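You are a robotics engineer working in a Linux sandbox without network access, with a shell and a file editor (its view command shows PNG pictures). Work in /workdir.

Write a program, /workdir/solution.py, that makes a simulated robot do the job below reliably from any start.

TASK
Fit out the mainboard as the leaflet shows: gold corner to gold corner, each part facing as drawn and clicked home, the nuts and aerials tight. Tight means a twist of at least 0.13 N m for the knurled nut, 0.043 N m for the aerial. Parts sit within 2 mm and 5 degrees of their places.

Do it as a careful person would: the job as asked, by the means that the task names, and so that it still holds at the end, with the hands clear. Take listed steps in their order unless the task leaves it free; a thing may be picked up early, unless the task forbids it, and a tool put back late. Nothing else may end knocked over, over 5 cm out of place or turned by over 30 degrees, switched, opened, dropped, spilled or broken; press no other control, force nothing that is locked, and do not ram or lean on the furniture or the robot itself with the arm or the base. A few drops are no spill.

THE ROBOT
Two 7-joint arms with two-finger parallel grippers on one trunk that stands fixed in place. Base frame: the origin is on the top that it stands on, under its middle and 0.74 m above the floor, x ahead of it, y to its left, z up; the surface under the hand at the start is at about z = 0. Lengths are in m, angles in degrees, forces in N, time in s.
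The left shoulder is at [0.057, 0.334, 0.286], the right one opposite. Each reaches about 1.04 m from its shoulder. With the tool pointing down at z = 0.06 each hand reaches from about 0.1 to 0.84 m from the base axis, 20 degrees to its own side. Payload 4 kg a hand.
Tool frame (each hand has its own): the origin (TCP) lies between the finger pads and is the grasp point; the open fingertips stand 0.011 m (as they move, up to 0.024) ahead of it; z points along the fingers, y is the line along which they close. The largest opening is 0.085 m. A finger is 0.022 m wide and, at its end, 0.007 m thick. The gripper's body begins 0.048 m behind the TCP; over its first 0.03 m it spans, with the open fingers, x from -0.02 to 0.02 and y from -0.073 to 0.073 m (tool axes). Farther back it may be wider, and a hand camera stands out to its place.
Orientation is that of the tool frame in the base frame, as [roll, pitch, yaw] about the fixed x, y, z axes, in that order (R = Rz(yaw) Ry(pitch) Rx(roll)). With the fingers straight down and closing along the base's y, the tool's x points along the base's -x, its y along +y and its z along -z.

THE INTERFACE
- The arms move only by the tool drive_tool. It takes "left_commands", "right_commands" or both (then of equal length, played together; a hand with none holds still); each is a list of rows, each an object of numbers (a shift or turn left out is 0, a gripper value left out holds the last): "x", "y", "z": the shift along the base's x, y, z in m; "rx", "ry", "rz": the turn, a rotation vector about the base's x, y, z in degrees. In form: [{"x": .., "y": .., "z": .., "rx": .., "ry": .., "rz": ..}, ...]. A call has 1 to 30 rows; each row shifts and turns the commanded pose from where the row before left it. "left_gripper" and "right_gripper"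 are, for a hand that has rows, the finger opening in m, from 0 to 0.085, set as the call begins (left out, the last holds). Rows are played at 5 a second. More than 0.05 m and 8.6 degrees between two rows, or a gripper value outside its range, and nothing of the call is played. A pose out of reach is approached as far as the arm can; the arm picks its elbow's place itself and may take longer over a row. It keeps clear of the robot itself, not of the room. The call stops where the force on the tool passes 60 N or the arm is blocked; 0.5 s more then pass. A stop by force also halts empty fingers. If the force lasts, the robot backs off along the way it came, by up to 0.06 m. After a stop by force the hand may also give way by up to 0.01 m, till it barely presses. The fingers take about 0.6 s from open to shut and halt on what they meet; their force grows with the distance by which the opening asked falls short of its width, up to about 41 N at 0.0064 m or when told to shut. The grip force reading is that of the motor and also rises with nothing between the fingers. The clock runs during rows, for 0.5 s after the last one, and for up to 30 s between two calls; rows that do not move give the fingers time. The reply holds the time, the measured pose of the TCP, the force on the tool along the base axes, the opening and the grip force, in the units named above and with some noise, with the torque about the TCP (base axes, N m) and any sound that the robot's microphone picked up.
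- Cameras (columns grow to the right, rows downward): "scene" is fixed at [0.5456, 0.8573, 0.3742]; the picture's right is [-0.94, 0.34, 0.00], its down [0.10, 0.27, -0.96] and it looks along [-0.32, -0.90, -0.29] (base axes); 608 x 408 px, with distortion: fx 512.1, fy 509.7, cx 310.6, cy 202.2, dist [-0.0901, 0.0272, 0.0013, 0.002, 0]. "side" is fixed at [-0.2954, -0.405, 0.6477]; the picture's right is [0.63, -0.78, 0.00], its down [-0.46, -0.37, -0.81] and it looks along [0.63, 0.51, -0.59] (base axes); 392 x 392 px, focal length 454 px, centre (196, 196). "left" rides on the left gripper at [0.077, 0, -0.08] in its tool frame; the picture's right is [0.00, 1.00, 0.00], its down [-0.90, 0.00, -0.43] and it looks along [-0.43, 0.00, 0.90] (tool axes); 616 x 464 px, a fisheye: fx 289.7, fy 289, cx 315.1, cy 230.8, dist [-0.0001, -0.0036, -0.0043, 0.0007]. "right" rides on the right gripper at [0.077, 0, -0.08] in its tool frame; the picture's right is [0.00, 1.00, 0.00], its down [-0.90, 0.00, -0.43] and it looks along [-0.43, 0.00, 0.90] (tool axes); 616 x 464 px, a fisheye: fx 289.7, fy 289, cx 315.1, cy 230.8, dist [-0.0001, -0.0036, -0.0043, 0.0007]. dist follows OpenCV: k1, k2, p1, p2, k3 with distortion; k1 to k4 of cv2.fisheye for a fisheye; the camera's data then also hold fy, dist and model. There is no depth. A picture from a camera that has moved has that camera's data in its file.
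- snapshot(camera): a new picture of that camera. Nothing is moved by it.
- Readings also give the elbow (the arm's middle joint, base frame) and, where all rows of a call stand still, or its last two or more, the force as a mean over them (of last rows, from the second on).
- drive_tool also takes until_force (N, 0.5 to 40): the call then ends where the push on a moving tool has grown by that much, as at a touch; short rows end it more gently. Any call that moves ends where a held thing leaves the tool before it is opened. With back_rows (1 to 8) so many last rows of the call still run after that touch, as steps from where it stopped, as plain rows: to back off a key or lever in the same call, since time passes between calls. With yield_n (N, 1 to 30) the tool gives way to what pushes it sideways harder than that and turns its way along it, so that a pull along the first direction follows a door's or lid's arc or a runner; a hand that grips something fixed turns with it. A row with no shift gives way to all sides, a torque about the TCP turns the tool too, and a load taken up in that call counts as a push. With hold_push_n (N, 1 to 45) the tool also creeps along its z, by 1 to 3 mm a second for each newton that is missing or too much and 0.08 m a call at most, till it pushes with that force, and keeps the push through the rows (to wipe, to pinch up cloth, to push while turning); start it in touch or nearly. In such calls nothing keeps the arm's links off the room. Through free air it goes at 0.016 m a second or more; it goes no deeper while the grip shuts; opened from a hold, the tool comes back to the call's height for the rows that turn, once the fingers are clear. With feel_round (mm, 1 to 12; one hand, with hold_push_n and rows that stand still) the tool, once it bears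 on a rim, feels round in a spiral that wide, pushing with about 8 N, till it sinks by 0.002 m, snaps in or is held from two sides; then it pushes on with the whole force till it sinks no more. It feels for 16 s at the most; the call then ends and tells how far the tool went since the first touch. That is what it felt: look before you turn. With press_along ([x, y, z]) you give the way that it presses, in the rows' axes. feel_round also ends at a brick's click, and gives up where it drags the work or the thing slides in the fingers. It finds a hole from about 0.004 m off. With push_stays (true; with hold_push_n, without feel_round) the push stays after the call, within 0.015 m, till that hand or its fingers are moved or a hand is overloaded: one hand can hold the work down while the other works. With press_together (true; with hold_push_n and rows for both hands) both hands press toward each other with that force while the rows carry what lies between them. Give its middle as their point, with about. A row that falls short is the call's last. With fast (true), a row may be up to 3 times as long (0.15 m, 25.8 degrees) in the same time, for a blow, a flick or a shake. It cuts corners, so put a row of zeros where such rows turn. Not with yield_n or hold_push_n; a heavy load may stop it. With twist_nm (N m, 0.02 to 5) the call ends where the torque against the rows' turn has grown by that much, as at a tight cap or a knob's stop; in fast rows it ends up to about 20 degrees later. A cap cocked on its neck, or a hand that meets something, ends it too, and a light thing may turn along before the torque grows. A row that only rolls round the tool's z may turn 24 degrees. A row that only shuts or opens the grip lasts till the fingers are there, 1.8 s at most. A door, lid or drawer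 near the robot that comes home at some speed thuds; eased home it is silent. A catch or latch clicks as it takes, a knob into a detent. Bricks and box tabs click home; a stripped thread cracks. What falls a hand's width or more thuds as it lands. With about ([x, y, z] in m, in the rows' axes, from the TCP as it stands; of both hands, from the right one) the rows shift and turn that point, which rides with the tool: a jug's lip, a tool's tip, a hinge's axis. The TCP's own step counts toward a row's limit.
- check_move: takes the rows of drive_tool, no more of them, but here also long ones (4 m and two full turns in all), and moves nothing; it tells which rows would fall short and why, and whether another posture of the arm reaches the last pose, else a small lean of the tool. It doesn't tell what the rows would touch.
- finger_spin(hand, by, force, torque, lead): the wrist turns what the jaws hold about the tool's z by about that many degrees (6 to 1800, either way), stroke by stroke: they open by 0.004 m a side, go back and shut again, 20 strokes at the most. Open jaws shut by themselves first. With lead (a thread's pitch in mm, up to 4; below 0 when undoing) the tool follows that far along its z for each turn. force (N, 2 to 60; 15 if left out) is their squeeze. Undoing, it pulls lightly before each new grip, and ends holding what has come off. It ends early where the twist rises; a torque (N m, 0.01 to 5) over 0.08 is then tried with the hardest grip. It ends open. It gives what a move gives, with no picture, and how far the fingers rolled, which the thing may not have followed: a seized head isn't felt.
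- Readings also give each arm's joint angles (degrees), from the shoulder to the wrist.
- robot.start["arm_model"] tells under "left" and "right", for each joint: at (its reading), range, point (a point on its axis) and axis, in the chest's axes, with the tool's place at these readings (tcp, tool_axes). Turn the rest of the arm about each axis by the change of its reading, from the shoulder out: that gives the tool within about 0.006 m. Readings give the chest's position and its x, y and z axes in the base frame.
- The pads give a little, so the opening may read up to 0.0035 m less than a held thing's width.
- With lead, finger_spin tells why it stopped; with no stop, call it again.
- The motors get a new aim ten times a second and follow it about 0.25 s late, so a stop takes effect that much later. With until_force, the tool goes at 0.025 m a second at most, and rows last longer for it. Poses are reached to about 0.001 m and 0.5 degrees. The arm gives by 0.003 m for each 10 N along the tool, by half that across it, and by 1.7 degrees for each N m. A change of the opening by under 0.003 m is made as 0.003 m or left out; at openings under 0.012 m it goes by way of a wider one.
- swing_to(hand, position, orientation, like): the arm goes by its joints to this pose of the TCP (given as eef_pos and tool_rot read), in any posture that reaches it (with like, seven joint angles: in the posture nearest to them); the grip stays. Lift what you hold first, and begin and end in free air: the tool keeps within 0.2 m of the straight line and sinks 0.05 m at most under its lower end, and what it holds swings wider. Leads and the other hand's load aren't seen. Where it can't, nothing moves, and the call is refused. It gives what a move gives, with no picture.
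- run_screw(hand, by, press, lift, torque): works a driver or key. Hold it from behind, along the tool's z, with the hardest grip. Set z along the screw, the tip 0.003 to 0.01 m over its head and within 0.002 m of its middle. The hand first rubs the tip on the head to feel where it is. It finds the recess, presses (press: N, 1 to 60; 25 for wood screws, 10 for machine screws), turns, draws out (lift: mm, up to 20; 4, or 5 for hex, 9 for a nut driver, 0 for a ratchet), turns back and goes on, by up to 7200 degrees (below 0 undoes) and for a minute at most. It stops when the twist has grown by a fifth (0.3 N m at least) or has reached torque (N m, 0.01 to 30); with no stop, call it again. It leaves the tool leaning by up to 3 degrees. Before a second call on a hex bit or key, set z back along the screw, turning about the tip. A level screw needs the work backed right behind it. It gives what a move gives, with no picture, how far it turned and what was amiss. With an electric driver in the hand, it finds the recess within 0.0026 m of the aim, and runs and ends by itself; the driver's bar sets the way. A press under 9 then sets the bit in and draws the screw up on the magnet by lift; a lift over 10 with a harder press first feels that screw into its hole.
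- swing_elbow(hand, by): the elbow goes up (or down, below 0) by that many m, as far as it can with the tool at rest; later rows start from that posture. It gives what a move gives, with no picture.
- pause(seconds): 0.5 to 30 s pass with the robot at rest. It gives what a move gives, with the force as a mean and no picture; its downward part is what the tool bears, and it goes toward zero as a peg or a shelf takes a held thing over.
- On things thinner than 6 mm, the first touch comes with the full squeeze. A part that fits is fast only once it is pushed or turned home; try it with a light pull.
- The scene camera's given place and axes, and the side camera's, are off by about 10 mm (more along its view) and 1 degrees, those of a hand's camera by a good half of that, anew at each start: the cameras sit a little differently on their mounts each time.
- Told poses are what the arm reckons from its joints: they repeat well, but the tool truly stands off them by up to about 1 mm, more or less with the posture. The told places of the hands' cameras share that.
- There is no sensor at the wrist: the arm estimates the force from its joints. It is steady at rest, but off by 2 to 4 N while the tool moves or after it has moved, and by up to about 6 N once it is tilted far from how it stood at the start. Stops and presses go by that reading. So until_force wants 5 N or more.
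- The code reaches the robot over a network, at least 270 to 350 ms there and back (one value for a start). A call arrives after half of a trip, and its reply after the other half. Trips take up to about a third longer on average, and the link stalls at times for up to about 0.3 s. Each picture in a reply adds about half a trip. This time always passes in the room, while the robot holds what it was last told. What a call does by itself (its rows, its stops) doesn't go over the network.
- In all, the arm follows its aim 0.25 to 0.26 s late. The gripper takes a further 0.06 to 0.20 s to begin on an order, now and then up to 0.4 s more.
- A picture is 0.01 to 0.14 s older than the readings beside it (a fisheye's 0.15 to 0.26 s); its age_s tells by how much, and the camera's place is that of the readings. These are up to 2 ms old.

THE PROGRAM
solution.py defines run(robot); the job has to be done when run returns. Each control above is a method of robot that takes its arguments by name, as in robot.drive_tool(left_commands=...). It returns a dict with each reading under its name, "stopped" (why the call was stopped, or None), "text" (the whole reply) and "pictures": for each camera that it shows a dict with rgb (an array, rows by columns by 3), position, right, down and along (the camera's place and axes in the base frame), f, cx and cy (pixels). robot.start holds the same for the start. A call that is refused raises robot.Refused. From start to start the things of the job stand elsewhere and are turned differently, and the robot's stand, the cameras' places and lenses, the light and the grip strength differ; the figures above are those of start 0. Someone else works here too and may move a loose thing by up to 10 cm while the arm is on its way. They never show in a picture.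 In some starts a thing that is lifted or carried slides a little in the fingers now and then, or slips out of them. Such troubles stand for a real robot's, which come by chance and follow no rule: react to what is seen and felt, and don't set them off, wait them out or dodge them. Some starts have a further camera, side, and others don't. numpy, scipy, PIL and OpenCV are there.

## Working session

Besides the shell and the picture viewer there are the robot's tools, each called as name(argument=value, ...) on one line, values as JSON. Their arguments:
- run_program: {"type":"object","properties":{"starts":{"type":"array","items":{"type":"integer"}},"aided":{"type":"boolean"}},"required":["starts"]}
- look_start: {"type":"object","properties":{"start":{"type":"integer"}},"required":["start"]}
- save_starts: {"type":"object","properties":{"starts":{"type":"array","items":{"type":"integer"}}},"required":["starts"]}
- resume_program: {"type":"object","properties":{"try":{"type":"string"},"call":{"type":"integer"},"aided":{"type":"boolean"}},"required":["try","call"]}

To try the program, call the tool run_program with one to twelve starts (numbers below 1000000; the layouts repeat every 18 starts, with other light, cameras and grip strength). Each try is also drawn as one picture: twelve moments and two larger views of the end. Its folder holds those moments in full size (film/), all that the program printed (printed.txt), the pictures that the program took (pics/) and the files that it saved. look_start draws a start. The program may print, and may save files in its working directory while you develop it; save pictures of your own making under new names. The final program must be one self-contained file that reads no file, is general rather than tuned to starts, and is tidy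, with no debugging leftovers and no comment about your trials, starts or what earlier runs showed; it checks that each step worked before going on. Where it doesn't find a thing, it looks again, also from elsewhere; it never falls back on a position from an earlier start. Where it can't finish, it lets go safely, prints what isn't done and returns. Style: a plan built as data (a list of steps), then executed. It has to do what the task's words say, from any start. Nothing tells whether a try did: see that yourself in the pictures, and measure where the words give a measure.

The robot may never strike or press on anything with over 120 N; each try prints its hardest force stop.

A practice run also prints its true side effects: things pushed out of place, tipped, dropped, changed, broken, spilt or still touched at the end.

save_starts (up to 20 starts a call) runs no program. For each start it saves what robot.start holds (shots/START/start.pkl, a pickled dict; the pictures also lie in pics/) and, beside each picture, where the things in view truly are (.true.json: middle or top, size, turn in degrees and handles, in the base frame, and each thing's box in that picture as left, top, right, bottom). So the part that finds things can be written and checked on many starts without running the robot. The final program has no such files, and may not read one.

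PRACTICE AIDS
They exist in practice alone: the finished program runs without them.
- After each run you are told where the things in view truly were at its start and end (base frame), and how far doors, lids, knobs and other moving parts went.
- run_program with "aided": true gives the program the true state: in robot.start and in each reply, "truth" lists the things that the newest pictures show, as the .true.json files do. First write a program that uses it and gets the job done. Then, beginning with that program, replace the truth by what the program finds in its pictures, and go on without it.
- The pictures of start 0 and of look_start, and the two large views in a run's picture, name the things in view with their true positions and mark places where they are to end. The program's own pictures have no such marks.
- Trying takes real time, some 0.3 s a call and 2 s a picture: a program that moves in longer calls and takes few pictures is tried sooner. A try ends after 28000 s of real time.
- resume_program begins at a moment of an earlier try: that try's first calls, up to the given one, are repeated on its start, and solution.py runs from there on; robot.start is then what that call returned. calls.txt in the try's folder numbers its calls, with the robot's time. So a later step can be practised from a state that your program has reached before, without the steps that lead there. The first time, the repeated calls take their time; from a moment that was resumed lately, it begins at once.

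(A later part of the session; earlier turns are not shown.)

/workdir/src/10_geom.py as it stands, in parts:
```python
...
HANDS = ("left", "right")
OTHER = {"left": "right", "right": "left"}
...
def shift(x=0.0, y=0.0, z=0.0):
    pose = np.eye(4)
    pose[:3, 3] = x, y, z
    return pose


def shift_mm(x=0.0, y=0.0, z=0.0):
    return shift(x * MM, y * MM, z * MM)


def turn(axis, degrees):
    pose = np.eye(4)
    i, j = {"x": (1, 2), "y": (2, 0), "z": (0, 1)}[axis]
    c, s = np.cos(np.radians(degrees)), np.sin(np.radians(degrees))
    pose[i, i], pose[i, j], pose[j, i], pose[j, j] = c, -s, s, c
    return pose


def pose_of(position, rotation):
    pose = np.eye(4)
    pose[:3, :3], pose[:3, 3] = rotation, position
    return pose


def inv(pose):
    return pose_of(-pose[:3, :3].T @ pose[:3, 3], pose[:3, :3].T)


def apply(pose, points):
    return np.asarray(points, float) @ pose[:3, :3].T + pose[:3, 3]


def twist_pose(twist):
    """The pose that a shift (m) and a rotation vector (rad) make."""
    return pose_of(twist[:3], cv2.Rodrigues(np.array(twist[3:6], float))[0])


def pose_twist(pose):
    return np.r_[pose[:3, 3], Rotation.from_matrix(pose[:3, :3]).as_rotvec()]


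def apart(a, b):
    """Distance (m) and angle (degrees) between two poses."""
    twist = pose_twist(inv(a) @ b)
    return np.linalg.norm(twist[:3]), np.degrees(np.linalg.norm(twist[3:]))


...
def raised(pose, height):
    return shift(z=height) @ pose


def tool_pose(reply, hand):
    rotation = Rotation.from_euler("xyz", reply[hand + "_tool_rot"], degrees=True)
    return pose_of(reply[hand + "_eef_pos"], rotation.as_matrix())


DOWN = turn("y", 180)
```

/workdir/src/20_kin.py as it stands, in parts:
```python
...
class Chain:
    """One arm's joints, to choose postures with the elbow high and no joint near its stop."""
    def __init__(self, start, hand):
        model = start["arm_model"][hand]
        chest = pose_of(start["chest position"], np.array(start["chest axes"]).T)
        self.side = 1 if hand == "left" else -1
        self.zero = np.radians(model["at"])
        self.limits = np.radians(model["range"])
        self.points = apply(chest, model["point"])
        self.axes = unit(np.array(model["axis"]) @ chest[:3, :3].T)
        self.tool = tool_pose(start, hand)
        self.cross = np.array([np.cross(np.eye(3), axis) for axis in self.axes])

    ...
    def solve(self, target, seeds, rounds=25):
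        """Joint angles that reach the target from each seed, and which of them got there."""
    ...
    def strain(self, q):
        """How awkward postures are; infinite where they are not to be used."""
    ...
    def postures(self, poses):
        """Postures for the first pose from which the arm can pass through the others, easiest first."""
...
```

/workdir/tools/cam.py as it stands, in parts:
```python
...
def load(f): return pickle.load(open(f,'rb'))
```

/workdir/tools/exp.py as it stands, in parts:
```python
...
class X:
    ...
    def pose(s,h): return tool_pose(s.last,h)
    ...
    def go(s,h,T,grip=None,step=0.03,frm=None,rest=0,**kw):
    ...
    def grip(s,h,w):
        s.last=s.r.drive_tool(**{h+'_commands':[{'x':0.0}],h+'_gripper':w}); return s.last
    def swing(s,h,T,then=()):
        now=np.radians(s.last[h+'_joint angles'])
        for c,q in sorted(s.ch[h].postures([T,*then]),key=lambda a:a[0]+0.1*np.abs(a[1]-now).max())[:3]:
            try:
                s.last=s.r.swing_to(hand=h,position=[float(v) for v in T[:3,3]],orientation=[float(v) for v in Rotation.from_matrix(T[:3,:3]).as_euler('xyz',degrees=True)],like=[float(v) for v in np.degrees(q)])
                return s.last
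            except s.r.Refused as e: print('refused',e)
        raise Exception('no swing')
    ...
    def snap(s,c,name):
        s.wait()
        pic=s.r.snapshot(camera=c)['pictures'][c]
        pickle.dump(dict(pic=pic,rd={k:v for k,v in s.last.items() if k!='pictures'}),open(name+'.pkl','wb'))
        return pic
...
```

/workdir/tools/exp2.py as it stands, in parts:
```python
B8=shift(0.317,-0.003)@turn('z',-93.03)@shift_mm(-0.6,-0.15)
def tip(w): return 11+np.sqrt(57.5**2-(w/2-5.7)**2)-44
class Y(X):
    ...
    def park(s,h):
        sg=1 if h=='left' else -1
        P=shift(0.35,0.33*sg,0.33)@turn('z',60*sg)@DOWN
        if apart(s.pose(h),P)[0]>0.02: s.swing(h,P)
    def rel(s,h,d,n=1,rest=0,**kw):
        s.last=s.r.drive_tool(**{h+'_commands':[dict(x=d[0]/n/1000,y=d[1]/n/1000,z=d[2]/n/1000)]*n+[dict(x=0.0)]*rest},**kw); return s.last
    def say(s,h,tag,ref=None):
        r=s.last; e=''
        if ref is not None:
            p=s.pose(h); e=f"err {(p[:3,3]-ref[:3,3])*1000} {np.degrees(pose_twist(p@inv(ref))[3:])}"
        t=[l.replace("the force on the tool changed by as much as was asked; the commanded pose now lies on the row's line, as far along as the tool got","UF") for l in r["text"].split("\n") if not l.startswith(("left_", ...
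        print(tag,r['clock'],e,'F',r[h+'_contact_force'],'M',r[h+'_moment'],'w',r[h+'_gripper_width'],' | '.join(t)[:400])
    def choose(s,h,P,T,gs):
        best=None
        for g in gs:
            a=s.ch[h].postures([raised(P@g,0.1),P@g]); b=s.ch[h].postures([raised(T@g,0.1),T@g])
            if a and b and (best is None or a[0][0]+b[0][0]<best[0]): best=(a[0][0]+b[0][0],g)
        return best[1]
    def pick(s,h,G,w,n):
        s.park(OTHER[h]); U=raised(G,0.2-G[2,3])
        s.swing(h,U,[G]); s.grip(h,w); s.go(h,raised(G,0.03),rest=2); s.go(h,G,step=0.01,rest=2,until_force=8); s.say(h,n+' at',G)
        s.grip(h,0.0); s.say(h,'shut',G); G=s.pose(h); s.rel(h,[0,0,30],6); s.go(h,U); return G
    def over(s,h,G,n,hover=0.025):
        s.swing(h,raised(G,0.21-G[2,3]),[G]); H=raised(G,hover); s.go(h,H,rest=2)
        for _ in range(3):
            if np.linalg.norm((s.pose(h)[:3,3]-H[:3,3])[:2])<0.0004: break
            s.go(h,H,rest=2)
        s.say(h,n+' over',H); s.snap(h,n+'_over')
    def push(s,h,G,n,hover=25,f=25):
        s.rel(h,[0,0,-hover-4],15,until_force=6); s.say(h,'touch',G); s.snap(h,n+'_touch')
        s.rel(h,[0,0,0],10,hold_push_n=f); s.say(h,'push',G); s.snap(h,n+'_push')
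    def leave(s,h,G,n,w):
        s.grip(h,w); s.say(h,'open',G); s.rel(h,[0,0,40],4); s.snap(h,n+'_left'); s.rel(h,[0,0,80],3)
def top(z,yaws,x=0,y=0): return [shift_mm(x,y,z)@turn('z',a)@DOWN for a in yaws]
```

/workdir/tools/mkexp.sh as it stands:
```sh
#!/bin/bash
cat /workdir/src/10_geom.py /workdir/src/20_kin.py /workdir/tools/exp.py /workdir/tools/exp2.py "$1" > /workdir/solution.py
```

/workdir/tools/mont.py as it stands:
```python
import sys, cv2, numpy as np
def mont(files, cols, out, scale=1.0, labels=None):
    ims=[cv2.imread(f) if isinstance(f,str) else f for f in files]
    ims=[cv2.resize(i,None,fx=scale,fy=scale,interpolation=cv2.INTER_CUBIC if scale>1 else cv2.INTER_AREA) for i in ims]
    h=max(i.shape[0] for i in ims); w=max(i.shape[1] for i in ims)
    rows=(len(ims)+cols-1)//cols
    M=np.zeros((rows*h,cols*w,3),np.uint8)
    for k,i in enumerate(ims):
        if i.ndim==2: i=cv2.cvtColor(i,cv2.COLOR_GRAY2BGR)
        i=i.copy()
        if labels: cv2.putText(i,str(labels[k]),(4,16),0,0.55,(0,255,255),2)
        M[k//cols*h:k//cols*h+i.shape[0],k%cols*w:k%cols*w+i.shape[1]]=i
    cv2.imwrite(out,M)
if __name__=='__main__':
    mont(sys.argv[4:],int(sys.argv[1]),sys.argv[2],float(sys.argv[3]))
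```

```bash
cd /workdir; cat > tmp/e2.py <<'E'
def run(robot):
    x=Y(robot)
    jobs=[('gpu','left',shift(.462,.023,.006)@turn('z',-90),B8@shift_mm(-60.4-7.5,-73,19),top(70,(0,180)),.04,25,30),
          ('usb','left',shift(.359,.258,.006)@turn('z',-90),B8@shift_mm(110,-55,21),top(52,(0,180)),.022,25,25),
          ('ssd','left',shift(.273,.26,.006)@turn('z',-90),B8@shift_mm(110,40,12),top(102,(90,-90)),.022,30,30)]
    jobs[1]=('usb','left',shift(.359,.258,.006)@turn('z',-90),B8@shift_mm(110,-55,21),top(52,(90,-90)),.032,25,25)
    for n,h,P,T,gs,w,hv,f in jobs:
        g=x.choose(h,P,T,gs)
        G=x.pick(h,P@g,w,n); x.over(h,T@g,n,hv/1000); x.push(h,T@g,n,hv,f)
        x.rel(h,[0,0,0],4,hold_push_n=1); x.say(h,'ease',T@g)
        x.rel(h,[0,0,5],5,until_force=8); x.say(h,'pull',T@g)
        x.rel(h,[0,0,0],6,hold_push_n=8); x.say(h,'push',T@g)
        x.leave(h,T@g,n,w)
    h='left'; n='aer'; P=shift(.443,.22,.006); T=B8@shift_mm(-114,62,33)
    g=top(74,(0,))[0]; x.pick(h,P@g,.03,n); x.over(h,T@g,n,.025)
    x.rel(h,[0,0,-29],15,until_force=6); x.say(h,'touch',T@g); x.snap(h,n+'_touch')
    for k in range(3):
        x.last=robot.finger_spin(hand=h,by=1080,force=15,torque=0.06,lead=0.7); x.say(h,'spin',T@g)
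    x.snap(h,n+'_spun'); x.leave(h,T@g,n,.03)
    h='right'; n='nut'
    N=shift(.297,-.18,.010)@turn('z',-120)@turn('y',90)@shift_mm(z=-14)
    g=shift_mm(z=22.5)@turn('y',-45)@DOWN@shift_mm(z=-(tip(20)-1.2))
    print(N@g)
    x.park('left'); G=N@g; U=raised(G,0.15)
    x.swing(h,U,[G]); x.grip(h,.036); x.go(h,raised(G,0.03),rest=2); x.snap(h,'nut_a'); x.go(h,G,step=0.01,rest=2,until_force=8); x.say(h,n+' at',G)
    x.grip(h,0.0); x.say(h,'shut',G); x.snap(h,'nut_b'); x.rel(h,[0,0,30],6); x.go(h,U)
    T=B8@shift_mm(-62,-42,35)@turn('z',90)
    print(T@g)
    x.over(h,T@g,n,.025); x.rel(h,[0,0,-29],15,until_force=6); x.say(h,'touch',T@g); x.snap(h,n+'_touch')
    x.leave(h,T@g,n,.036)
E
tools/mkexp.sh tmp/e2.py; tail -3 runs/010_start8/calls.txt | cut -c1-200
```

```text
104 205.7 s pause
105 206.1 s snapshot
106 207.7 s drive_tool
```

resume_program(try="runs/010_start8", call=106, aided=true)

```text
start 8: the program crashed; ended at 275 s after 37 calls; force stops 0; side effects: pc stick is still touched; picture: runs/011_start8/film.png
truly, at the start (base frame, m): mainboard test stand middle [0.317, -0.003, 0.021], turned -93.0 degrees; processor middle [0.468, -0.081, 0.021], turned -90.0 degrees; heat sink middle [0.391, -0.252, 0.019], turned -5.0 degrees; memory module middle [0.293, 0.174, 0.023], turned -90.0 degrees; memory module middle [0.293, 0.216, 0.023], turned -90.0 degrees; graphics card middle [0.462, 0.023, 0.04], turned -90.0 degrees; power module middle [0.411, 0.343, 0.005], turned 158.0 degrees; solid-state drive middle [0.273, 0.26, 0.056], turned -90.0 degrees; boot stick middle [0.359, 0.258, 0.027], turned -90.0 degrees; small fan middle [0.121, -0.05, 0.008], turned -122.0 degrees; knurled nut middle [0.297, -0.18, 0.01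], turned 60.0 degrees; aerial middle [0.443, 0.22, 0.041], turned -90.0 degrees; knurled nut middle [0.117, -0.172, 0.01], turned -152.0 degrees; aerial middle [0.418, 0.264, 0.041], turned -90.0 degrees; mainboard leaflet middle [0.615, -0.023, 0.133], turned -91.0 degrees; display module middle [0.426, 0.43, 0.007], turned -90.0 degrees
truly, at the end (base frame, m): mainboard test stand middle [0.317, -0.003, 0.021], turned -93.0 degrees; processor middle [0.336, 0.059, 0.025], turned -93.0 degrees; heat sink middle [0.336, 0.059, 0.047], turned -93.0 degrees; memory module middle [0.329, -0.003, 0.037], turned -93.0 degrees; memory module middle [0.293, 0.216, 0.023], turned -90.0 degrees; graphics card middle [0.22, 0.074, 0.019], turned -96.0 degrees; power module middle [0.411, 0.343, 0.005], turned 158.0 degrees; solid-state drive middle [0.273, 0.26, 0.056], turned -90.0 degrees; boot stick middle [0.358, 0.257, 0.168], turned -90.0 degrees; small fan middle [0.336, 0.059, 0.067], turned -93.0 degrees; knurled nut middle [0.297, -0.18, 0.01], turned 60.0 degrees; aerial middle [0.443, 0.22, 0.041], turned -90.0 degrees; knurled nut middle [0.117, -0.172, 0.01], turned -152.0 degrees; aerial middle [0.418, 0.264, 0.041], turned -90.0 degrees; timer knob middle [0.298, 0.377, 0.007], turned -90.0 degrees; lid catch middle [0.236, 0.355, 0.009], turned -90.0 degrees
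gpu at 220.5 err [-0.2 -0.3 -0.7] [0.3 0.1 0. ] F [-2.2, -1.4, 0.0] M [0.29, -0.34, 0.1] w 0.0399 
shut 221.9 err [ 0.9  0.1 -0.6] [-0.3  0.1 -0. ] F [-1.5, -1.7, -0.5] M [0.27, -0.23, 0.01] w 0.0145 
refused it found no way there; nothing moved
gpu over 232.3 err [-0.17  0.13 -0.5 ] [ 0.    0.   -0.37] F [-1.4, -0.3, -0.9] M [-0.04, -0.23, -0.03] w 0.0145 
touch 238.5 err [-0.27 -0.27 -1.7 ] [-0.1   0.01 -0.37] F [-0.7, -2.6, 1.1] M [0.34, -0.07, 0.05] w 0.0145 stopped in row 15 (left hand): UF
push 243.4 err [ 0.53 -0.07 -1.6 ] [-0.29  0.22 -0.37] F [-6.7, 1.7, 30.7] M [0.26, -0.03, -0.07] w 0.0145 
ease 246.9 err [ 0.13 -0.77 -1.3 ] [-0.1   0.01 -0.37] F [-1.0, -2.0, 0.3] M [0.21, -0.1, -0.08] w 0.0145 
pull 248.8 err [-0.07 -0.47  3.3 ] [-0.1   0.01 -0.37] F [-2.4, -2.3, -2.4] M [0.27, -0.26, -0.16] w 0.0145 
push 251.0 err [ 0.13 -0.67 -1.8 ] [-0.2   0.01 -0.37] F [-3.2, -0.2, 7.6] M [0.15, -0.23, -0.02] w 0.0145 
open 252.9 err [ 0.13 -0.67 -1.9 ] [-0.3   0.02 -0.37] F [-2.7, -2.0, 1.7] M [0.24, -0.23, 0.04] w 0.0403 
usb at 268.2 err [0.  0.  0.3] [-0.  -0.  -0.3] F [-3.3, -3.0, 0.5] M [0.45, -0.48, 0.01] w 0.0323 
shut 269.7 err [0.1 0.  0.5] [-0.  -0.  -0.3] F [-3.5, -2.6, 0.4] M [0.36, -0.52, 0.02] w 0.0168 
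refused it found no way there; nothing moved
refused it found no way there; nothing moved
refused it found no way there; nothing moved
Traceback (most recent call last):
  File "solution.py", line 261, in run
    G=x.pick(h,P@g,w,n); x.over(h,T@g,n,hv/1000); x.push(h,T@g,n,hv,f)
                         ~~~~~~^^^^^^^^^^^^^^^^^
  File "solution.py", line 242, in over
    s.swing(h,raised(G,0.21-G[2,3]),[G]); H=raised(G,hover); s.go(h,H,rest=2)
    ~~~~~~~^^^^^^^^^^^^^^^^^^^^^^^^^^^^^
  File "solution.py", line 195, in swing
    raise Exception('no swing')
Exception: no swing
```

```bash
cd /workdir; cat > tools/pk.py <<'E'
import sys,pickle,cv2,numpy as np
sys.path.insert(0,'/workdir/tools')
from mont import mont
"usage: pk.py run cols scale crop(x0,y0,x1,y1|-) names..."
run,cols,sc,crop=sys.argv[1:5]
ims=[pickle.load(open(f'{run}/{n}.pkl','rb'))['pic']['rgb'][...,::-1] for n in sys.argv[5:]]
if crop!='-':
    a,b,c,d=map(int,crop.split(',')); ims=[i[b:d,a:c] for i in ims]
ims=[(255*(i/255)**0.75).astype(np.uint8) for i in ims]
mont(ims,int(cols),'/workdir/tmp/m.png',float(sc),sys.argv[5:])
E
python3 tools/pk.py runs/011_start8 3 1 110,100,520,420 gpu_over gpu_push gpu_left; grep -n -i "swing" runs/011_start8/calls.txt | tail -8; grep -i refused -A1 runs/011_start8/printed.txt | head
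```

```text
57:57 110.0 s swing_to
64:64 125.2 s swing_to
81:81 156.6 s swing_to
82:82 166.3 s swing_to
89:89 181.2 s swing_to
107:107 214.4 s swing_to
114:114 228.8 s swing_to
133:133 262.3 s swing_to
refused it found no way there; nothing moved
gpu over 232.3 err [-0.17  0.13 -0.5 ] [ 0.    0.   -0.37] F [-1.4, -0.3, -0.9] M [-0.04, -0.23, -0.03] w 0.0145 
--
refused it found no way there; nothing moved
refused it found no way there; nothing moved
refused it found no way there; nothing moved
Traceback (most recent call last):
```

View /workdir/tmp/m.png

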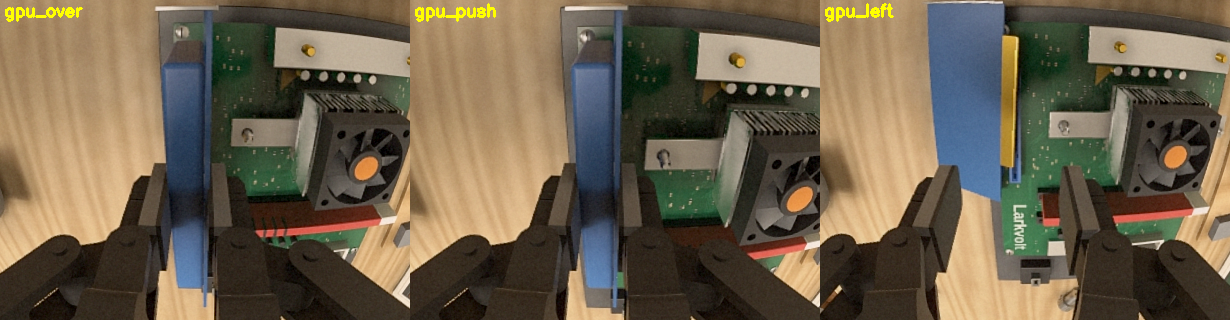

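```bash
cd /workdir; cat >> tools/exp2.py <<'E'
def path(A,Bp,extra):
    "poses from A to B: tilt change by slerp, spin about base z by the chosen way"
    d=Rotation.from_matrix(Bp[:3,:3]@A[:3,:3].T).as_quat()
    spin=np.degrees(2*np.arctan2(d[2],d[3])); spin=(spin+180)%360-180+extra
    rest=pose_twist(inv(A)@turn('z',-spin)@Bp)[3:]
    n=int(np.ceil(max(np.linalg.norm(Bp[:3,3]-A[:3,3])/0.045,np.hypot(spin,np.degrees(np.linalg.norm(rest)))/8,1)))
    return [pose_of(A[:3,3]+(Bp[:3,3]-A[:3,3])*k/n,(turn('z',spin*k/n)@A@twist_pose(np.r_[0,0,0,rest*k/n]))[:3,:3]) for k in range(n+1)]
def rows_of(P):
    return [dict(zip(['x','y','z','rx','ry','rz'],[float(v) for v in np.r_[b[:3,3]-a[:3,3],np.degrees(pose_twist(b@inv(a))[3:])]])) for a,b in zip(P,P[1:])]
def travel(s,h,T,then=()):
    best=[]
    for extra in (0,360,-360):
        P=path(s.pose(h),T,extra)
        if len(P)>48: continue
        q=np.radians([s.last[h+'_joint angles']]); 
        for p in P[1:]: q,ok=s.ch[h].solve(p,q,4)
        best.append((s.ch[h].strain(q)[0]+0.002*len(P),extra,P,q))
    c,extra,P,q=min(best,key=lambda a:a[0]); R=rows_of(P)
    ck=s.r.check_move(**{h+'_commands':rows_of(P[::max(1,len(P)//12)])})
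    for i in range(0,len(R),30): s.last=s.r.drive_tool(**{h+'_commands':R[i:i+30]})
    print('travel',extra,round(c,2),np.degrees(q[0]).round(),s.last[h+'_joint angles'],np.array(apart(s.pose(h),T))*[1000,1],{k:v for k,v in ck.items() if k!='truth'})
Y.swing=travel
def park(s,h):
    sg=1 if h=='left' else -1
    P=shift(0.33,0.55*sg,0.36)@turn('z',30*sg)@DOWN
    if apart(s.pose(h),P)[0]>0.02: s.go(h,raised(s.pose(h),0.33-s.pose(h)[2,3])); s.swing(h,P)
Y.park=park
E
sed -i "s/B8@shift_mm(-60.4-7.5,-73,19)/B8@shift_mm(-60.4+7,-73-6.45,19)/" tmp/e2.py; tools/mkexp.sh tmp/e2.py
```

```text
(no output)
```

resume_program(try="runs/010_start8", call=106, aided=true)

```text
start 8: the program ran to its end; ended at 528 s after 148 calls; force stops 0; side effects: none; picture: runs/012_start8/film.png
truly, at the start (base frame, m): mainboard test stand middle [0.317, -0.003, 0.021], turned -93.0 degrees; processor middle [0.468, -0.081, 0.021], turned -90.0 degrees; heat sink middle [0.391, -0.252, 0.019], turned -5.0 degrees; memory module middle [0.293, 0.174, 0.023], turned -90.0 degrees; memory module middle [0.293, 0.216, 0.023], turned -90.0 degrees; graphics card middle [0.462, 0.023, 0.04], turned -90.0 degrees; power module middle [0.411, 0.343, 0.005], turned 158.0 degrees; solid-state drive middle [0.273, 0.26, 0.056], turned -90.0 degrees; boot stick middle [0.359, 0.258, 0.027], turned -90.0 degrees; small fan middle [0.121, -0.05, 0.008], turned -122.0 degrees; knurled nut middle [0.297, -0.18, 0.01], turned 60.0 degrees; aerial middle [0.443, 0.22, 0.041], turned -90.0 degrees; knurled nut middle [0.117, -0.172, 0.01], turned -152.0 degrees; aerial middle [0.418, 0.264, 0.041], turned -90.0 degrees; mainboard leaflet middle [0.615, -0.023, 0.133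], turned -91.0 degrees; display module middle [0.426, 0.43, 0.007], turned -90.0 degrees
truly, at the end (base frame, m): mainboard test stand middle [0.316, -0.002, 0.021], turned -93.0 degrees; processor middle [0.336, 0.059, 0.025], turned -93.0 degrees; heat sink middle [0.336, 0.059, 0.047], turned -94.0 degrees; memory module middle [0.328, -0.003, 0.037], turned -93.0 degrees; memory module middle [0.293, 0.216, 0.023], turned -90.0 degrees; graphics card middle [0.241, 0.055, 0.054], turned -93.0 degrees; power module middle [0.411, 0.343, 0.005], turned 158.0 degrees; solid-state drive middle [0.273, 0.26, 0.056], turned -90.0 degrees; boot stick middle [0.255, -0.109, 0.043], turned -93.0 degrees; small fan middle [0.336, 0.059, 0.067], turned -93.0 degrees; knurled nut middle [0.297, -0.18, 0.01], turned 60.0 degrees; aerial middle [0.385, 0.108, 0.069], turned -179.0 degrees; knurled nut middle [0.117, -0.172, 0.01], turned -152.0 degrees; aerial middle [0.418, 0.264, 0.041], turned -90.0 degrees; torn diaphragm middle [0.328, -0.358, 0.007], turned -90.0 degrees; new diaphragm middle [0.238, -0.365, 0.007], turned -90.0 degrees
.0304 
[[ 0.35  0.87  0.35  0.28]
 [ 0.61 -0.5   0.61 -0.2 ]
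 [ 0.71  0.   -0.71  0.03]
 [ 0.    0.    0.    1.  ]]
travel 0 inf [ 37.  57. -22. -69. 125. 157.  45.] [-93.9, 13.5, -67.8, 90.2, 12.4, 84.7, 175.4] [0.57 0.17] {'stopped': None, 'text': 'every row is in reach', 'every row is in reach': '', 'pictures': {}}
travel 0 inf [  34.   24.   56.  112.  -73.   69. -183.] [34.1, 50.4, 115.8, 145.0, -44.1, 109.5, -175.4] [52.16 13.4 ] {'stopped': None, 'text': "right hand would fall short: row 12, 13 (row 12: the arm would meet the robot's body; short by 0.023 m and 6.0 degrees; no clear posture reaches the last pose from here; it does with the tool turned by [5.0, 9.0, 11.0] degrees about the base axes)", 'right hand would fall short': "row 12, 13 (row 12: the arm would meet the robot's body; short by 0.023 m and 6.0 degrees; no clear posture reaches the last pose from here; it does with the tool turned by [5.0, 9.0, 11.0] degrees about the base axes)", 'pictures': {}}
nut at 503.2 err [  5.03 -46.17 174.34] [-5.52  2.63 12.02] F [1.4, 2.1, -1.7] M [-0.02, 0.24, -0.06] w 0.0356 right hand out of reach, approached as far as the arm can: row 1 (row 1: joint 4, 7 at its end (1 is at the shoulder); short by 0.01 m and 1.0 degrees)
shut 504.7 err [  5.03 -46.17 174.34] [-5.52  2.63 12.02] F [1.5, 2.2, -1.5] M [-0.03, 0.25, -0.06] w 0.0 
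[[-0.71  0.05  0.71  0.26]
 [ 0.04  1.   -0.04  0.06]
 [-0.71  0.   -0.71  0.07]
 [ 0.    0.    0.    1.  ]]
travel 0 inf [ 124.  102.  119.   64.  -73.   91. -183.] [34.6, 50.8, 117.5, 144.1, -43.0, 111.2, -175.6] [311.57 126.21] {'stopped': None, 'text': "right hand would fall short: row 1, 2, 3, 4, 5, 6, 17 (row 1: the arm would meet the robot's body; short by 0.018 m and 8.0 degrees; another posture of the arm reaches the last pose)", 'right hand would fall short': "row 1, 2, 3, 4, 5, 6, 17 (row 1: the arm would meet the robot's body; short by 0.018 m and 8.0 degrees; another posture of the arm reaches the last pose)", 'pictures': {}}
nut over 514.7 err [  27.42 -300.81  105.34] [ 75.41  51.84 -80.44] F [1.9, 1.1, -1.8] M [-0.01, 0.21, -0.01] w 0.0 right hand out of reach, approached as far as the arm can: row 1 (row 1: joint 4, 7 at its end (1 is at the shoulder); short by 0.02 m and 8.0 degrees)
touch 520.5 err [  27.52 -300.61  129.64] [ 75.41  51.84 -80.44] F [0.9, 0.6, -0.6] M [-0.05, 0.15, -0.11] w 0.0 
open 523.9 err [  27.52 -300.61  129.64] [ 75.41  51.84 -80.44] F [1.0, 0.6, -0.6] M [-0.05, 0.14, -0.09] w 0.036
```

```bash
cd /workdir; sed -e "s/{'stopped': None, 'text': //" runs/012_start8/printed.txt | head -52 | cut -c1-330
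```

```text
travel -360 0.71 [  18.  -10.    5.  111.    1.   79. -163.] [11.1, 5.5, 56.4, 93.3, -4.6, 83.7, -164.7] [1.85 0.4 ] 'every row is in reach', 'every row is in reach': '', 'pictures': {}}
travel 0 0.03 [ 35. -13. -16. 111.  -4.  82.  37.] [25.5, 33.6, -19.0, 82.5, 10.9, 66.1, -136.1] [0.46 0.55] 'every row is in reach', 'every row is in reach': '', 'pictures': {}}
gpu at 229.0 err [ 1.2  0.  -0.1] [ 0.  -0.1  0.1] F [-2.5, -1.6, 0.7] M [0.11, -0.36, 0.06] w 0.0399 
shut 230.4 err [ 1.2 -0.1  0.2] [ 0.  -0.2  0.1] F [-2.3, -1.3, 0.6] M [0.09, -0.3, 0.06] w 0.0145 
travel 0 0.01 [ 85. -23. -22. 114.  -9.  88. -15.] [35.1, 11.6, -25.4, 114.8, 6.3, 54.9, -150.7] [1.32 0.23] 'every row is in reach', 'every row is in reach': '', 'pictures': {}}
gpu over 241.7 err [ 0.13  0.07 -0.  ] [0.3  0.08 0.13] F [-2.5, -1.7, -1.5] M [0.22, -0.3, -0.04] w 0.0145 
touch 247.3 err [ 0.23 -0.93  2.5 ] [ 0.18 -0.31  0.13] F [-0.2, -2.5, 1.2] M [0.11, -0.12, 0.02] w 0.0145 stopped in row 14 (left hand): UF
push 252.4 err [ 0.13 -1.03  1.1 ] [ 0.08 -0.3   0.13] F [-5.6, 0.2, 27.3] M [0.18, -0.1, 0.02] w 0.0145 heard: snap
ease 256.0 err [ 0.23 -1.03  1.1 ] [ 0.08 -0.3   0.13] F [-2.6, -5.4, -1.6] M [0.06, -0.28, 0.04] w 0.0145 
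pull 257.8 err [ 0.13 -0.63  1.1 ] [ 0.08 -0.3   0.03] F [-2.3, -2.3, 1.3] M [0.08, -0.23, -0.06] w 0.0145 stopped in row 5 (left hand): UF
push 259.9 err [ 0.13 -0.53  1.1 ] [ 0.08 -0.3   0.03] F [-3.2, -2.6, 6.3] M [0.17, -0.21, -0.03] w 0.0145 
open 261.6 err [ 0.13 -0.53  1.  ] [ 0.09 -0.2   0.03] F [-2.1, -0.9, 1.5] M [0.12, -0.26, 0.0] w 0.0403 
travel 0 0.56 [ -38.   24.  -18.   72.    7.   86. -162.] [-32.5, 14.7, -54.3, 118.6, 14.6, 53.4, -29.7] [0.71 0.28] 'every row is in reach', 'every row is in reach': '', 'pictures': {}}
usb at 275.9 err [-0.2 -0.1  0. ] [-0.   0.1  0.2] F [-3.7, -1.0, 0.6] M [0.18, -0.39, -0.03] w 0.0323 
shut 277.5 err [ 0.  -0.1  0.2] [-0.   0.1  0.2] F [-3.6, -0.7, 0.5] M [0.15, -0.38, -0.04] w 0.0168 
travel 0 0.02 [  4.  10. -26.  89.   4.  82. 150.] [37.5, 36.7, -47.7, 86.5, 28.2, 69.4, -86.6] [1.4  0.12] 'every row is in reach', 'every row is in reach': '', 'pictures': {}}
usb over 286.6 err [-0.34  0.13 -0.1 ] [-0.   -0.   -0.07] F [0.1, -1.6, 0.5] M [0.22, 0.05, 0.09] w 0.0168 
touch 292.4 err [0.36 0.23 2.5 ] [ 0.1  -0.01 -0.07] F [-0.8, -1.7, 1.1] M [0.25, -0.21, -0.14] w 0.0168 stopped in row 15 (left hand): UF
push 297.2 err [ 0.66 -0.17  1.2 ] [ 0.18 -0.41 -0.17] F [-1.9, 4.4, 24.9] M [0.63, -0.28, -0.12] w 0.0168 heard: snap
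ease 300.8 err [0.66 0.03 1.2 ] [ 0.08 -0.3  -0.07] F [0.8, -2.9, 0.3] M [0.36, -0.47, -0.08] w 0.0168 
pull 302.5 err [-0.44  0.43  1.2 ] [ 0.08 -0.3  -0.17] F [-1.5, -0.4, 0.7] M [0.26, -0.11, -0.05] w 0.0168 stopped in row 4 (left hand): UF
push 304.6 err [-0.44  0.33  1.2 ] [ 0.19 -0.21 -0.07] F [-1.8, 1.2, 7.3] M [0.3, -0.05, -0.05] w 0.0168 
open 306.3 err [-0.44  0.33  1.3 ] [ 0.08 -0.3  -0.07] F [-0.2, -0.9, 1.6] M [0.16, 0.01, -0.05] w 0.0317 
travel 360 0.1 [ -43.   13.  -13.   86.    3.   81. -154.] [110.6, 47.9, 104.5, 119.6, -46.7, 80.3, -175.5] [177.51 173.7 ] "left hand would fall short: row 9, 10, 11, 12, 13, 14, 15 (row 9: the arm would meet the robot's body; short by 0.024 m and 24.0 degrees; another posture of the arm reaches the last pose)", 'left hand woul
ssd at 322.8 err [  -7.7 -177.3   87.8] [  -0.16    0.14 -173.7 ] F [-0.1, -1.3, -0.1] M [0.21, -0.08, -0.04] w 0.0215 left hand out of reach, approached as far as the arm can: row 1 (row 1: the arm would meet the robot's body; short by 0.009 m and 8.0 degrees)
shut 324.1 err [  -7.7 -177.3   87.8] [  -0.16    0.14 -173.7 ] F [-0.1, -1.3, -0.1] M [0.2, -0.11, -0.06] w 0.0 
travel 0 2.83 [  63.   48.  103.   75.  -50.  109. -157.] [110.6, 47.9, 104.5, 119.6, -46.7, 80.3, -175.5] [215.36 170.67] "left hand would fall short: row 1, 2, 3, 4, 5, 6, 7, 8, 9, 10, 11, 12, 13, 14, 15, 16, 17, 18, 19, 20, 21, 22 (row 1: the arm would meet the robot's body; short by 0.01 m and 8.0 degrees; another posture of
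ssd over 332.1 err [-85.71 197.05  51.8 ] [  -0.15    0.15 -170.67] F [-0.2, -1.2, 0.3] M [0.22, -0.12, -0.03] w 0.0 left hand out of reach, approached as far as the arm can: row 1 (row 1: the arm would meet the robot's body; short by 0.01 m and 8.0 degrees)
touch 337.9 err [-85.21 197.35  47.5 ] [  -0.15    0.15 -170.67] F [-1.1, -3.9, -0.8] M [0.62, -0.13, 0.07] w 0.0 
push 342.6 err [-85.31 197.05 -12.1 ] [  -0.15    0.15 -170.67] F [-1.1, -2.0, -1.0] M [0.34, -0.21, 0.04] w 0.0 
ease 346.3 err [-85.21 197.25 -14.2 ] [  -0.15    0.15 -170.67] F [0.1, -2.1, -0.6] M [0.37, -0.03, 0.03] w 0.0 
pull 348.1 err [-85.51 197.15  -9.9 ] [  -0.15    0.15 -170.77] F [-1.6, -1.9, 0.0] M [0.33, -0.23, -0.21] w 0.0 
push 350.2 err [-85.01 197.15 -24.9 ] [  -0.15    0.15 -170.67] F [-2.0, -1.7, -0.8] M [0.35, -0.33, 0.08] w 0.0 
open 351.7 err [-85.01 197.15 -24.8 ] [  -0.15    0.15 -170.67] F [-2.0, -1.6, -0.9] M [0.32, -0.32, 0.08] w 0.0221 
travel 0 inf [  22.   36.  107.  -71. -146.   95.  -90.] [67.3, 48.2, 92.7, 106.1, -49.0, 81.7, -143.4] [1.38 0.5 ] 'every row is in reach', 'every row is in reach': '', 'pictures': {}}
aer at 364.8 err [ 0.3  0.  -0.1] [0.1 0.2 0.1] F [-3.1, -1.5, -1.0] M [0.12, -0.45, 0.0] w 0.03 
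shut 366.2 err [ 0.4 -0.1  0. ] [0.1 0.2 0.1] F [-2.9, -1.5, -0.8] M [0.09, -0.43, -0.02] w 0.0119 
travel 0 inf [-13. -39. 155. 242. -15. -98. -99.] [84.5, 33.0, 76.0, 106.3, -34.4, 68.8, -83.9] [1.42 0.3 ] 'every row is in reach', 'every row is in reach': '', 'pictures': {}}
aer over 375.4 err [-0.02  0.03  0.6 ] [ 0.01  0.1  -0.07] F [-1.1, -2.8, 0.1] M [0.41, -0.23, 0.02] w 0.0119 
touch 380.9 err [ 0.18 -0.07  3.3 ] [ 0.11  0.09 -0.07] F [-0.6, -2.1, -0.2] M [0.23, -0.04, 0.06] w 0.0119 stopped in row 13 (left hand): UF
spin 445.8 err [ 0.08 -0.07  0.6 ] [-0.1  -0.04 49.63] F [-1.0, -3.7, -0.3] M [0.47, -0.11, -0.14] w 0.0185 fingers rolled: 1030.0 | strokes: 6
spin 467.3 err [-0.12  0.43  0.7 ] [   0.      0.61 -174.67] F [-0.9, -2.4, -1.0] M [0.26, -0.13, -0.13] w 0.0185 fingers rolled: 43.0 | strokes: 3 | stopped: the twist at the wrist rose to the torque asked for
spin 478.8 err [0.08 0.73 0.3 ] [   0.02    0.62 -176.97] F [-1.9, -2.8, -1.5] M [0.3, -0.31, -0.06] w 0.0185 fingers rolled: 2.0 | strokes: 2 | stopped: the twist at the wrist rose to the torque asked for
open 482.1 err [0.08 0.73 0.3 ] [   0.02    0.62 -176.97] F [-2.0, -3.0, -1.6] M [0.31, -0.33, -0.08] w 0.0304 
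[[ 0.35  0.87  0.35  0.28]
 [ 0.61 -0.5   0.61 -0.2 ]
 [ 0.71  0.   -0.71  0.03]
 [ 0.    0.    0.    1.  ]]
travel 0 inf [ 37.  57. -22. -69. 125. 157.  45.] [-93.9, 13.5, -67.8, 90.2, 12.4, 84.7, 175.4] [0.57 0.17] 'every row is in reach', 'every row is in reach': '', 'pictures': {}}
travel 0 inf [  34.   24.   56.  112.  -73.   69. -183.] [34.1, 50.4, 115.8, 145.0, -44.1, 109.5, -175.4] [52.16 13.4 ] "right hand would fall short: row 12, 13 (row 12: the arm would meet the robot's body; short by 0.023 m and 6.0 degrees; no clear posture reaches the last pose from here; it does with the tool turned by [5.0, 9
nut at 503.2 err [  5.03 -46.17 174.34] [-5.52  2.63 12.02] F [1.4, 2.1, -1.7] M [-0.02, 0.24, -0.06] w 0.0356 right hand out of reach, approached as far as the arm can: row 1 (row 1: joint 4, 7 at its end (1 is at the shoulder); short by 0.01 m and 1.0 degrees)
shut 504.7 err [  5.03 -46.17 174.34] [-5.52  2.63 12.02] F [1.5, 2.2, -1.5] M [-0.03, 0.25, -0.06] w 0.0 
```

```bash
cd /workdir; python3 - <<'E'
import pickle,numpy as np
exec(open('src/10_geom.py').read())
st=pickle.load(open('shots/8/start.pkl','rb'))
m=st['arm_model']['left']; print(m['tcp'],m['tool_axes'],m['range']); print(tool_pose(st,'left').round(4), st['chest position'])
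E
python3 - <<'E'
import re
s=open('/workdir/src/20_kin.py').read()
s=s.replace('self.tool = tool_pose(start, hand)','self.tool = chest @ pose_of(model["tcp"], Rotation.from_matrix(np.array(model["tool_axes"]).T).as_matrix())')
open('/workdir/src/20_kin.py','w').write(s)
E
python3 - <<'E'
import pickle,numpy as np
np.set_printoptions(precision=2,suppress=True,linewidth=170)
exec(open('src/10_geom.py').read()); exec(open('src/20_kin.py').read())
st=pickle.load(open('shots/8/start.pkl','rb'))
ch={h:Chain(st,h) for h in HANDS}
print(ch['left'].tool)
for M in ([0.33,0,0.28],[0.40,0,0.30],[0.36,0,0.34]):
  for h,sg in(('left',1),('right',-1)):
    for tilt in (35,45,55):
      o=[]
      for roll in range(0,360,45):
        T=shift(*M)@turn('x',-tilt*sg)@turn('z',roll)@DOWN
        p=ch[h].postures([T]); o.append((round(float(p[0][0]),1),int(np.degrees(p[0][1][6]))) if p else None)
      print(M,h,tilt,T[:3,2],o)
E
```

```text
[0.4685, 0.2756, 0.0337] [[-1.0, -0.0003, -0.0001], [-0.0003, 1.0, 0.0001], [0.0001, 0.0001, -1.0]] [[-175.0, 175.0], [-126.0, 126.0], [-175.0, 175.0], [2.0, 145.0], [-175.0, 175.0], [-117.0, 117.0], [-175.0, 175.0]]
[[-1.     -0.      0.      0.4685]
 [-0.      1.     -0.      0.2756]
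 [ 0.     -0.     -1.      0.3194]
 [ 0.      0.      0.      1.    ]] [0.0001, 0.0002, 0.2858]
[[-1.   -0.    0.    0.47]
 [-0.    1.    0.    0.28]
 [-0.    0.   -1.    0.32]
 [ 0.    0.    0.    1.  ]]
[0.33, 0, 0.28] left 35 [ 0.   -0.57 -0.82] [(0.3, 159), (0.0, 139), (0.0, 94), (0.0, 49), (0.0, 3), (0.0, -41), (0.0, -86), (0.0, -131)]
[0.33, 0, 0.28] left 45 [ 0.   -0.71 -0.71] [(0.0, 151), (0.0, 152), (0.0, 107), (0.0, 62), (0.0, 17), (0.0, -27), (0.0, -72), (0.0, -117)]
[0.33, 0, 0.28] left 55 [ 0.   -0.82 -0.57] [(0.2, -152), (0.3, 158), (0.1, 110), (0.2, 76), (0.2, 26), (0.1, -22), (0.1, -69), (0.2, -103)]
[0.33, 0, 0.28] right 35 [ 0.    0.57 -0.82] [(0.3, 160), (0.0, -131), (0.0, -86), (0.0, -41), (0.0, 3), (0.0, 49), (0.0, 94), (0.0, 139)]
[0.33, 0, 0.28] right 45 [ 0.    0.71 -0.71] [(0.1, -155), (0.0, -117), (0.0, -72), (0.0, -27), (0.0, 17), (0.0, 62), (0.0, 107), (0.0, 152)]
[0.33, 0, 0.28] right 55 [ 0.    0.82 -0.57] [(0.2, -151), (0.2, -103), (0.1, -69), (0.1, -21), (0.2, 27), (0.2, 76), (0.1, 110), (0.4, 158)]
[0.4, 0, 0.3] left 35 [ 0.   -0.57 -0.82] [(0.0, 149), (0.0, 142), (0.0, 97), (0.0, 52), (0.0, 7), (0.0, -37), (0.0, -82), (0.0, -127)]
[0.4, 0, 0.3] left 45 [ 0.   -0.71 -0.71] [(0.1, -157), (0.0, 146), (0.0, 112), (0.0, 68), (0.0, 22), (0.0, -22), (0.0, -67), (0.0, -112)]
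[0.4, 0, 0.3] left 55 [ 0.   -0.82 -0.57] [(0.0, -142), (0.0, 144), (0.0, 127), (0.0, 82), (0.0, 37), (0.0, -7), (0.0, -52), (0.0, -97)]
[0.4, 0, 0.3] right 35 [ 0.    0.57 -0.82] [(0.0, 150), (0.0, -127), (0.0, -82), (0.0, -37), (0.0, 7), (0.0, 52), (0.0, 97), (0.0, 142)]
[0.4, 0, 0.3] right 45 [ 0.    0.71 -0.71] [(0.1, -157), (0.0, -112), (0.0, -67), (0.0, -22), (0.0, 22), (0.0, 68), (0.0, 112), (0.0, 146)]
[0.4, 0, 0.3] right 55 [ 0.    0.82 -0.57] [(0.0, -142), (0.0, -97), (0.0, -52), (0.0, -7), (0.0, 37), (0.0, 82), (0.0, 127), (0.0, 143)]
[0.36, 0, 0.34] left 35 [ 0.   -0.57 -0.82] [(0.2, 158), (0.0, 130), (0.0, 85), (0.0, 40), (0.0, -4), (0.0, -49), (0.0, -94), (0.0, -139)]
[0.36, 0, 0.34] left 45 [ 0.   -0.71 -0.71] [(0.7, 76), (0.0, 146), (0.0, 101), (0.0, 56), (0.0, 11), (0.0, -33), (0.0, -78), (0.0, -123)]
[0.36, 0, 0.34] left 55 [ 0.   -0.82 -0.57] [(0.0, -151), (0.0, 147), (0.0, 118), (0.0, 73), (0.0, 28), (0.0, -16), (0.0, -61), (0.0, -106)]
[0.36, 0, 0.34] right 35 [ 0.    0.57 -0.82] [(0.2, 158), (0.0, -139), (0.0, -94), (0.0, -49), (0.0, -4), (0.0, 40), (0.0, 85), (0.0, 130)]
[0.36, 0, 0.34] right 45 [ 0.    0.71 -0.71] [(0.7, 76), (0.0, -123), (0.0, -78), (0.0, -33), (0.0, 11), (0.0, 56), (0.0, 101), (0.0, 146)]
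[0.36, 0, 0.34] right 55 [ 0.    0.82 -0.57] [(0.0, -151), (0.0, -106), (0.0, -61), (0.0, -16), (0.0, 28), (0.0, 73), (0.0, 118), (0.0, 147)]
```

```bash
cd /workdir; cat > tmp/e3.py <<'E'
def handover(x,A,gA,gB,wB,n):
    "gA,gB: tool poses in the part frame"
    Bh=OTHER[A]; sg=1 if Bh=='left' else -1
    best=None
    for roll in (0,90,180,270):
        TB=shift(0.36,0,0.30)@turn('x',-45*sg)@turn('z',roll)@DOWN
        TA=TB@inv(gB)@gA
        if TA[1,2]*sg>0.6: best=(TA,TB)
    TA,TB=best
    x.swing(A,TA); x.go(A,TA,rest=2); x.snap(A,n+'_A0')
    TB=x.pose(A)@inv(gA)@gB
    x.swing(Bh,TB@shift_mm(z=-100)); x.grip(Bh,wB); x.go(Bh,TB@shift_mm(z=-35),rest=2); x.snap(Bh,n+'_B0'); x.snap(A,n+'_A1')
    x.go(Bh,TB,step=0.008,rest=2,until_force=8); x.say(Bh,'meet',TB); x.snap(Bh,n+'_B1'); x.snap(A,n+'_A2')
    x.grip(Bh,0.0); x.say(Bh,'shut',TB); x.say(A,'shutA',TA)
    x.grip(A,x.last[A+'_gripper_width']+0.02); x.say(Bh,'free',TB)
    x.go(A,TA@shift_mm(z=-80)); x.snap(Bh,n+'_B2'); print([t for t in x.r.snapshot(camera=Bh)['truth'] if t['centre'][2]>0.2],x.pose(Bh)@inv(gB))
    x.park(A)
def run(robot):
    x=Y(robot)
    n='nut'
    N=shift(.297,-.18,.010)@turn('z',-120)@turn('y',90)@shift_mm(z=-14)
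    gA=inv(N)@shift(*apply(N,[0,0,.0045])[:2],(2+tip(12))/1000)@turn('z',60)@DOWN
    gB=top(17.5+tip(20),(90,))[0]
    x.pick('right',N@gA,.03,n); x.snap('right','nut_e'); handover(x,'right',gA,gB,.032,n)
    h='left'; T=B8@shift_mm(-62,-42,35)
    x.over(h,T@gB@turn('z',0),n,.025); x.rel(h,[0,0,-29],15,until_force=6); x.say(h,'touch',T@gB); x.snap(h,n+'_touch')
    for k in range(3):
        x.last=robot.finger_spin(hand=h,by=1800,force=15,torque=0.18,lead=1.0); x.say(h,'spin',T@gB)
        if 'twist' in x.last['text']: break
    x.leave(h,T@gB,n,.03)
    n,h,P,T,gs,w,hv,f=('ssd','left',shift(.273,.26,.006)@turn('z',-90),B8@shift_mm(110,40,12),top(102,(90,-90)),.022,30,30)
    g=x.choose(h,P,T,gs)
    G=x.pick(h,P@g,w,n); x.over(h,T@g,n,hv/1000); x.push(h,T@g,n,hv,f); x.leave(h,T@g,n,w)
    x.swing('left',shift(.45,.33,.15)@DOWN); x.snap('left','pow_a'); print([t for t in robot.snapshot(camera='left')['truth'] if 'power' in t['name']])
E
tools/mkexp.sh tmp/e3.py
```

```text
(no output)
```

resume_program(try="runs/010_start8", call=106, aided=true)

```text
start 8: the program ran to its end; ended at 536 s after 92 calls; force stops 0; side effects: none; picture: runs/013_start8/film.png
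truly, at the start (base frame, m): mainboard test stand middle [0.317, -0.003, 0.021], turned -93.0 degrees; processor middle [0.468, -0.081, 0.021], turned -90.0 degrees; heat sink middle [0.391, -0.252, 0.019], turned -5.0 degrees; memory module middle [0.293, 0.174, 0.023], turned -90.0 degrees; memory module middle [0.293, 0.216, 0.023], turned -90.0 degrees; graphics card middle [0.462, 0.023, 0.04], turned -90.0 degrees; power module middle [0.411, 0.343, 0.005], turned 158.0 degrees; solid-state drive middle [0.273, 0.26, 0.056], turned -90.0 degrees; boot stick middle [0.359, 0.258, 0.027], turned -90.0 degrees; small fan middle [0.121, -0.05, 0.008], turned -122.0 degrees; knurled nut middle [0.297, -0.18, 0.01], turned 60.0 degrees; aerial middle [0.443, 0.22, 0.041], turned -90.0 degrees; knurled nut middle [0.117, -0.172, 0.01], turned -152.0 degrees; aerial middle [0.418, 0.264, 0.041], turned -90.0 degrees; mainboard leaflet middle [0.615, -0.023, 0.133], turned -91.0 degrees; display module middle [0.426, 0.43, 0.007], turned -90.0 degrees
truly, at the end (base frame, m): mainboard test stand middle [0.317, -0.003, 0.021], turned -93.0 degrees; processor middle [0.336, 0.059, 0.025], turned -93.0 degrees; heat sink middle [0.336, 0.059, 0.047], turned -93.0 degrees; memory module middle [0.329, -0.003, 0.037], turned -93.0 degrees; memory module middle [0.293, 0.216, 0.023], turned -90.0 degrees; graphics card middle [0.462, 0.023, 0.04], turned -90.0 degrees; power module middle [0.411, 0.343, 0.005], turned 158.0 degrees; solid-state drive middle [0.351, -0.115, 0.06], turned -93.0 degrees; boot stick middle [0.359, 0.258, 0.027], turned -90.0 degrees; small fan middle [0.336, 0.059, 0.067], turned -93.0 degrees; knurled nut middle [0.278, 0.062, 0.047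], turned 58.0 degrees; aerial middle [0.443, 0.22, 0.041], turned -90.0 degrees; knurled nut middle [0.117, -0.172, 0.01], turned -152.0 degrees; aerial middle [0.418, 0.264, 0.041], turned -90.0 degrees; display module middle [0.426, 0.43, 0.007], turned -90.0 degrees; small pump middle [0.363, 0.435, 0.018], turned -90.0 degrees
el -360 0.05 [  3.  24. -64. 111.  25.  60. 105.] [-4.2, 41.0, -88.2, 111.6, 43.8, 72.4, 83.9] [1.75 0.5 ] {'stopped': None, 'text': 'every row is in reach', 'every row is in reach': '', 'pictures': {}}
nut over 290.7 err [-0.12 -0.74  0.16] [-0.3  -0.08  0.23] F [-1.8, -0.7, -2.0] M [0.1, -0.3, -0.04] w 0.0201 
touch 296.1 err [-0.72 -0.14  3.46] [-0.2  -0.09  0.23] F [-1.4, -1.9, 0.7] M [0.25, -0.31, 0.09] w 0.0201 stopped in row 13 (left hand): UF
spin 357.7 err [ 0.08 -0.04  0.36] [ -0.73   0.02 -99.57] F [-1.6, -2.0, 1.4] M [0.38, -0.34, 0.02] w 0.0297 fingers rolled: 820.0 | strokes: 6
spin 426.8 err [ 0.08 -0.04 -1.04] [ -0.45   0.34 -90.17] F [-0.1, -4.0, -1.2] M [0.62, -0.03, -0.06] w 0.0297 fingers rolled: 890.0 | strokes: 6
spin 476.9 err [-0.02 -0.24 -2.14] [ 0.43  0.34 37.93] F [-1.6, -2.1, 0.6] M [0.26, -0.2, -0.13] w 0.0297 fingers rolled: 450.0 | strokes: 5 | stopped: the twist at the wrist rose to the torque asked for
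open 478.0 err [-0.12 -0.24 -2.14] [ 0.43  0.34 37.93] F [-1.6, -2.1, 0.4] M [0.27, -0.19, -0.13] w 0.0297 
travel 0 0.38 [-37.  -3. -52. 130.  -3.  51. -13.] [-8.2, -2.7, -24.5, 131.5, -2.1, 50.5, -15.1] [2.25 0.7 ] {'stopped': None, 'text': 'every row is in reach', 'every row is in reach': '', 'pictures': {}}
ssd at 493.7 err [ 0.2 -0.1 -0.3] [ 0.  -0.2  0.1] F [-0.1, -3.3, 1.9] M [0.44, -0.02, -0.06] w 0.0224 
shut 495.1 err [ 0.4 -0.1 -0.2] [-0.  -0.2 -0.4] F [0.2, -3.4, 1.0] M [0.43, -0.04, -0.05] w 0.0069 
travel 0 0.47 [ 43.  37. -25.  76.  16.  70. -65.] [38.6, 39.0, -33.1, 75.3, 21.0, 72.1, -69.2] [1.43 0.43] {'stopped': None, 'text': 'every row is in reach', 'every row is in reach': '', 'pictures': {}}
ssd over 508.2 err [-0.41  0.65 -0.6 ] [-0.08  0.4   0.43] F [-2.3, -1.5, 0.4] M [0.07, -0.27, -0.02] w 0.0069 
touch 513.0 err [ 0.29  0.15 13.7 ] [-0.09  0.2   0.43] F [0.4, -3.5, 0.6] M [0.52, -0.14, -0.12] w 0.0069 stopped in row 10 (left hand): UF
push 517.8 err [ 0.39 -0.25 -2.4 ] [-0.1  -0.09  0.33] F [-3.2, 3.4, 30.1] M [0.64, -0.01, -0.01] w 0.0069 heard: snap
open 522.0 err [ 0.19 -0.15 -2.6 ] [-0.11 -0.19  0.33] F [-1.7, -4.0, -0.1] M [0.43, -0.26, 0.01] w 0.0221 
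travel 0 0.52 [-24.  26. -33. 110.  19.  49. 162.] [-47.3, 52.3, -82.7, 109.3, 55.1, 72.5, 125.6] [1.41 0.44] {'stopped': None, 'text': 'every row is in reach', 'every row is in reach': '', 'pictures': {}}
[{'name': 'power module', 'centre': [0.411, 0.343, 0.005], 'size': [0.01, 0.051, 0.038], 'yaw': 158.0, 'tilt': 90, 'foot_top_z': [0.0, 0.01]}]
```

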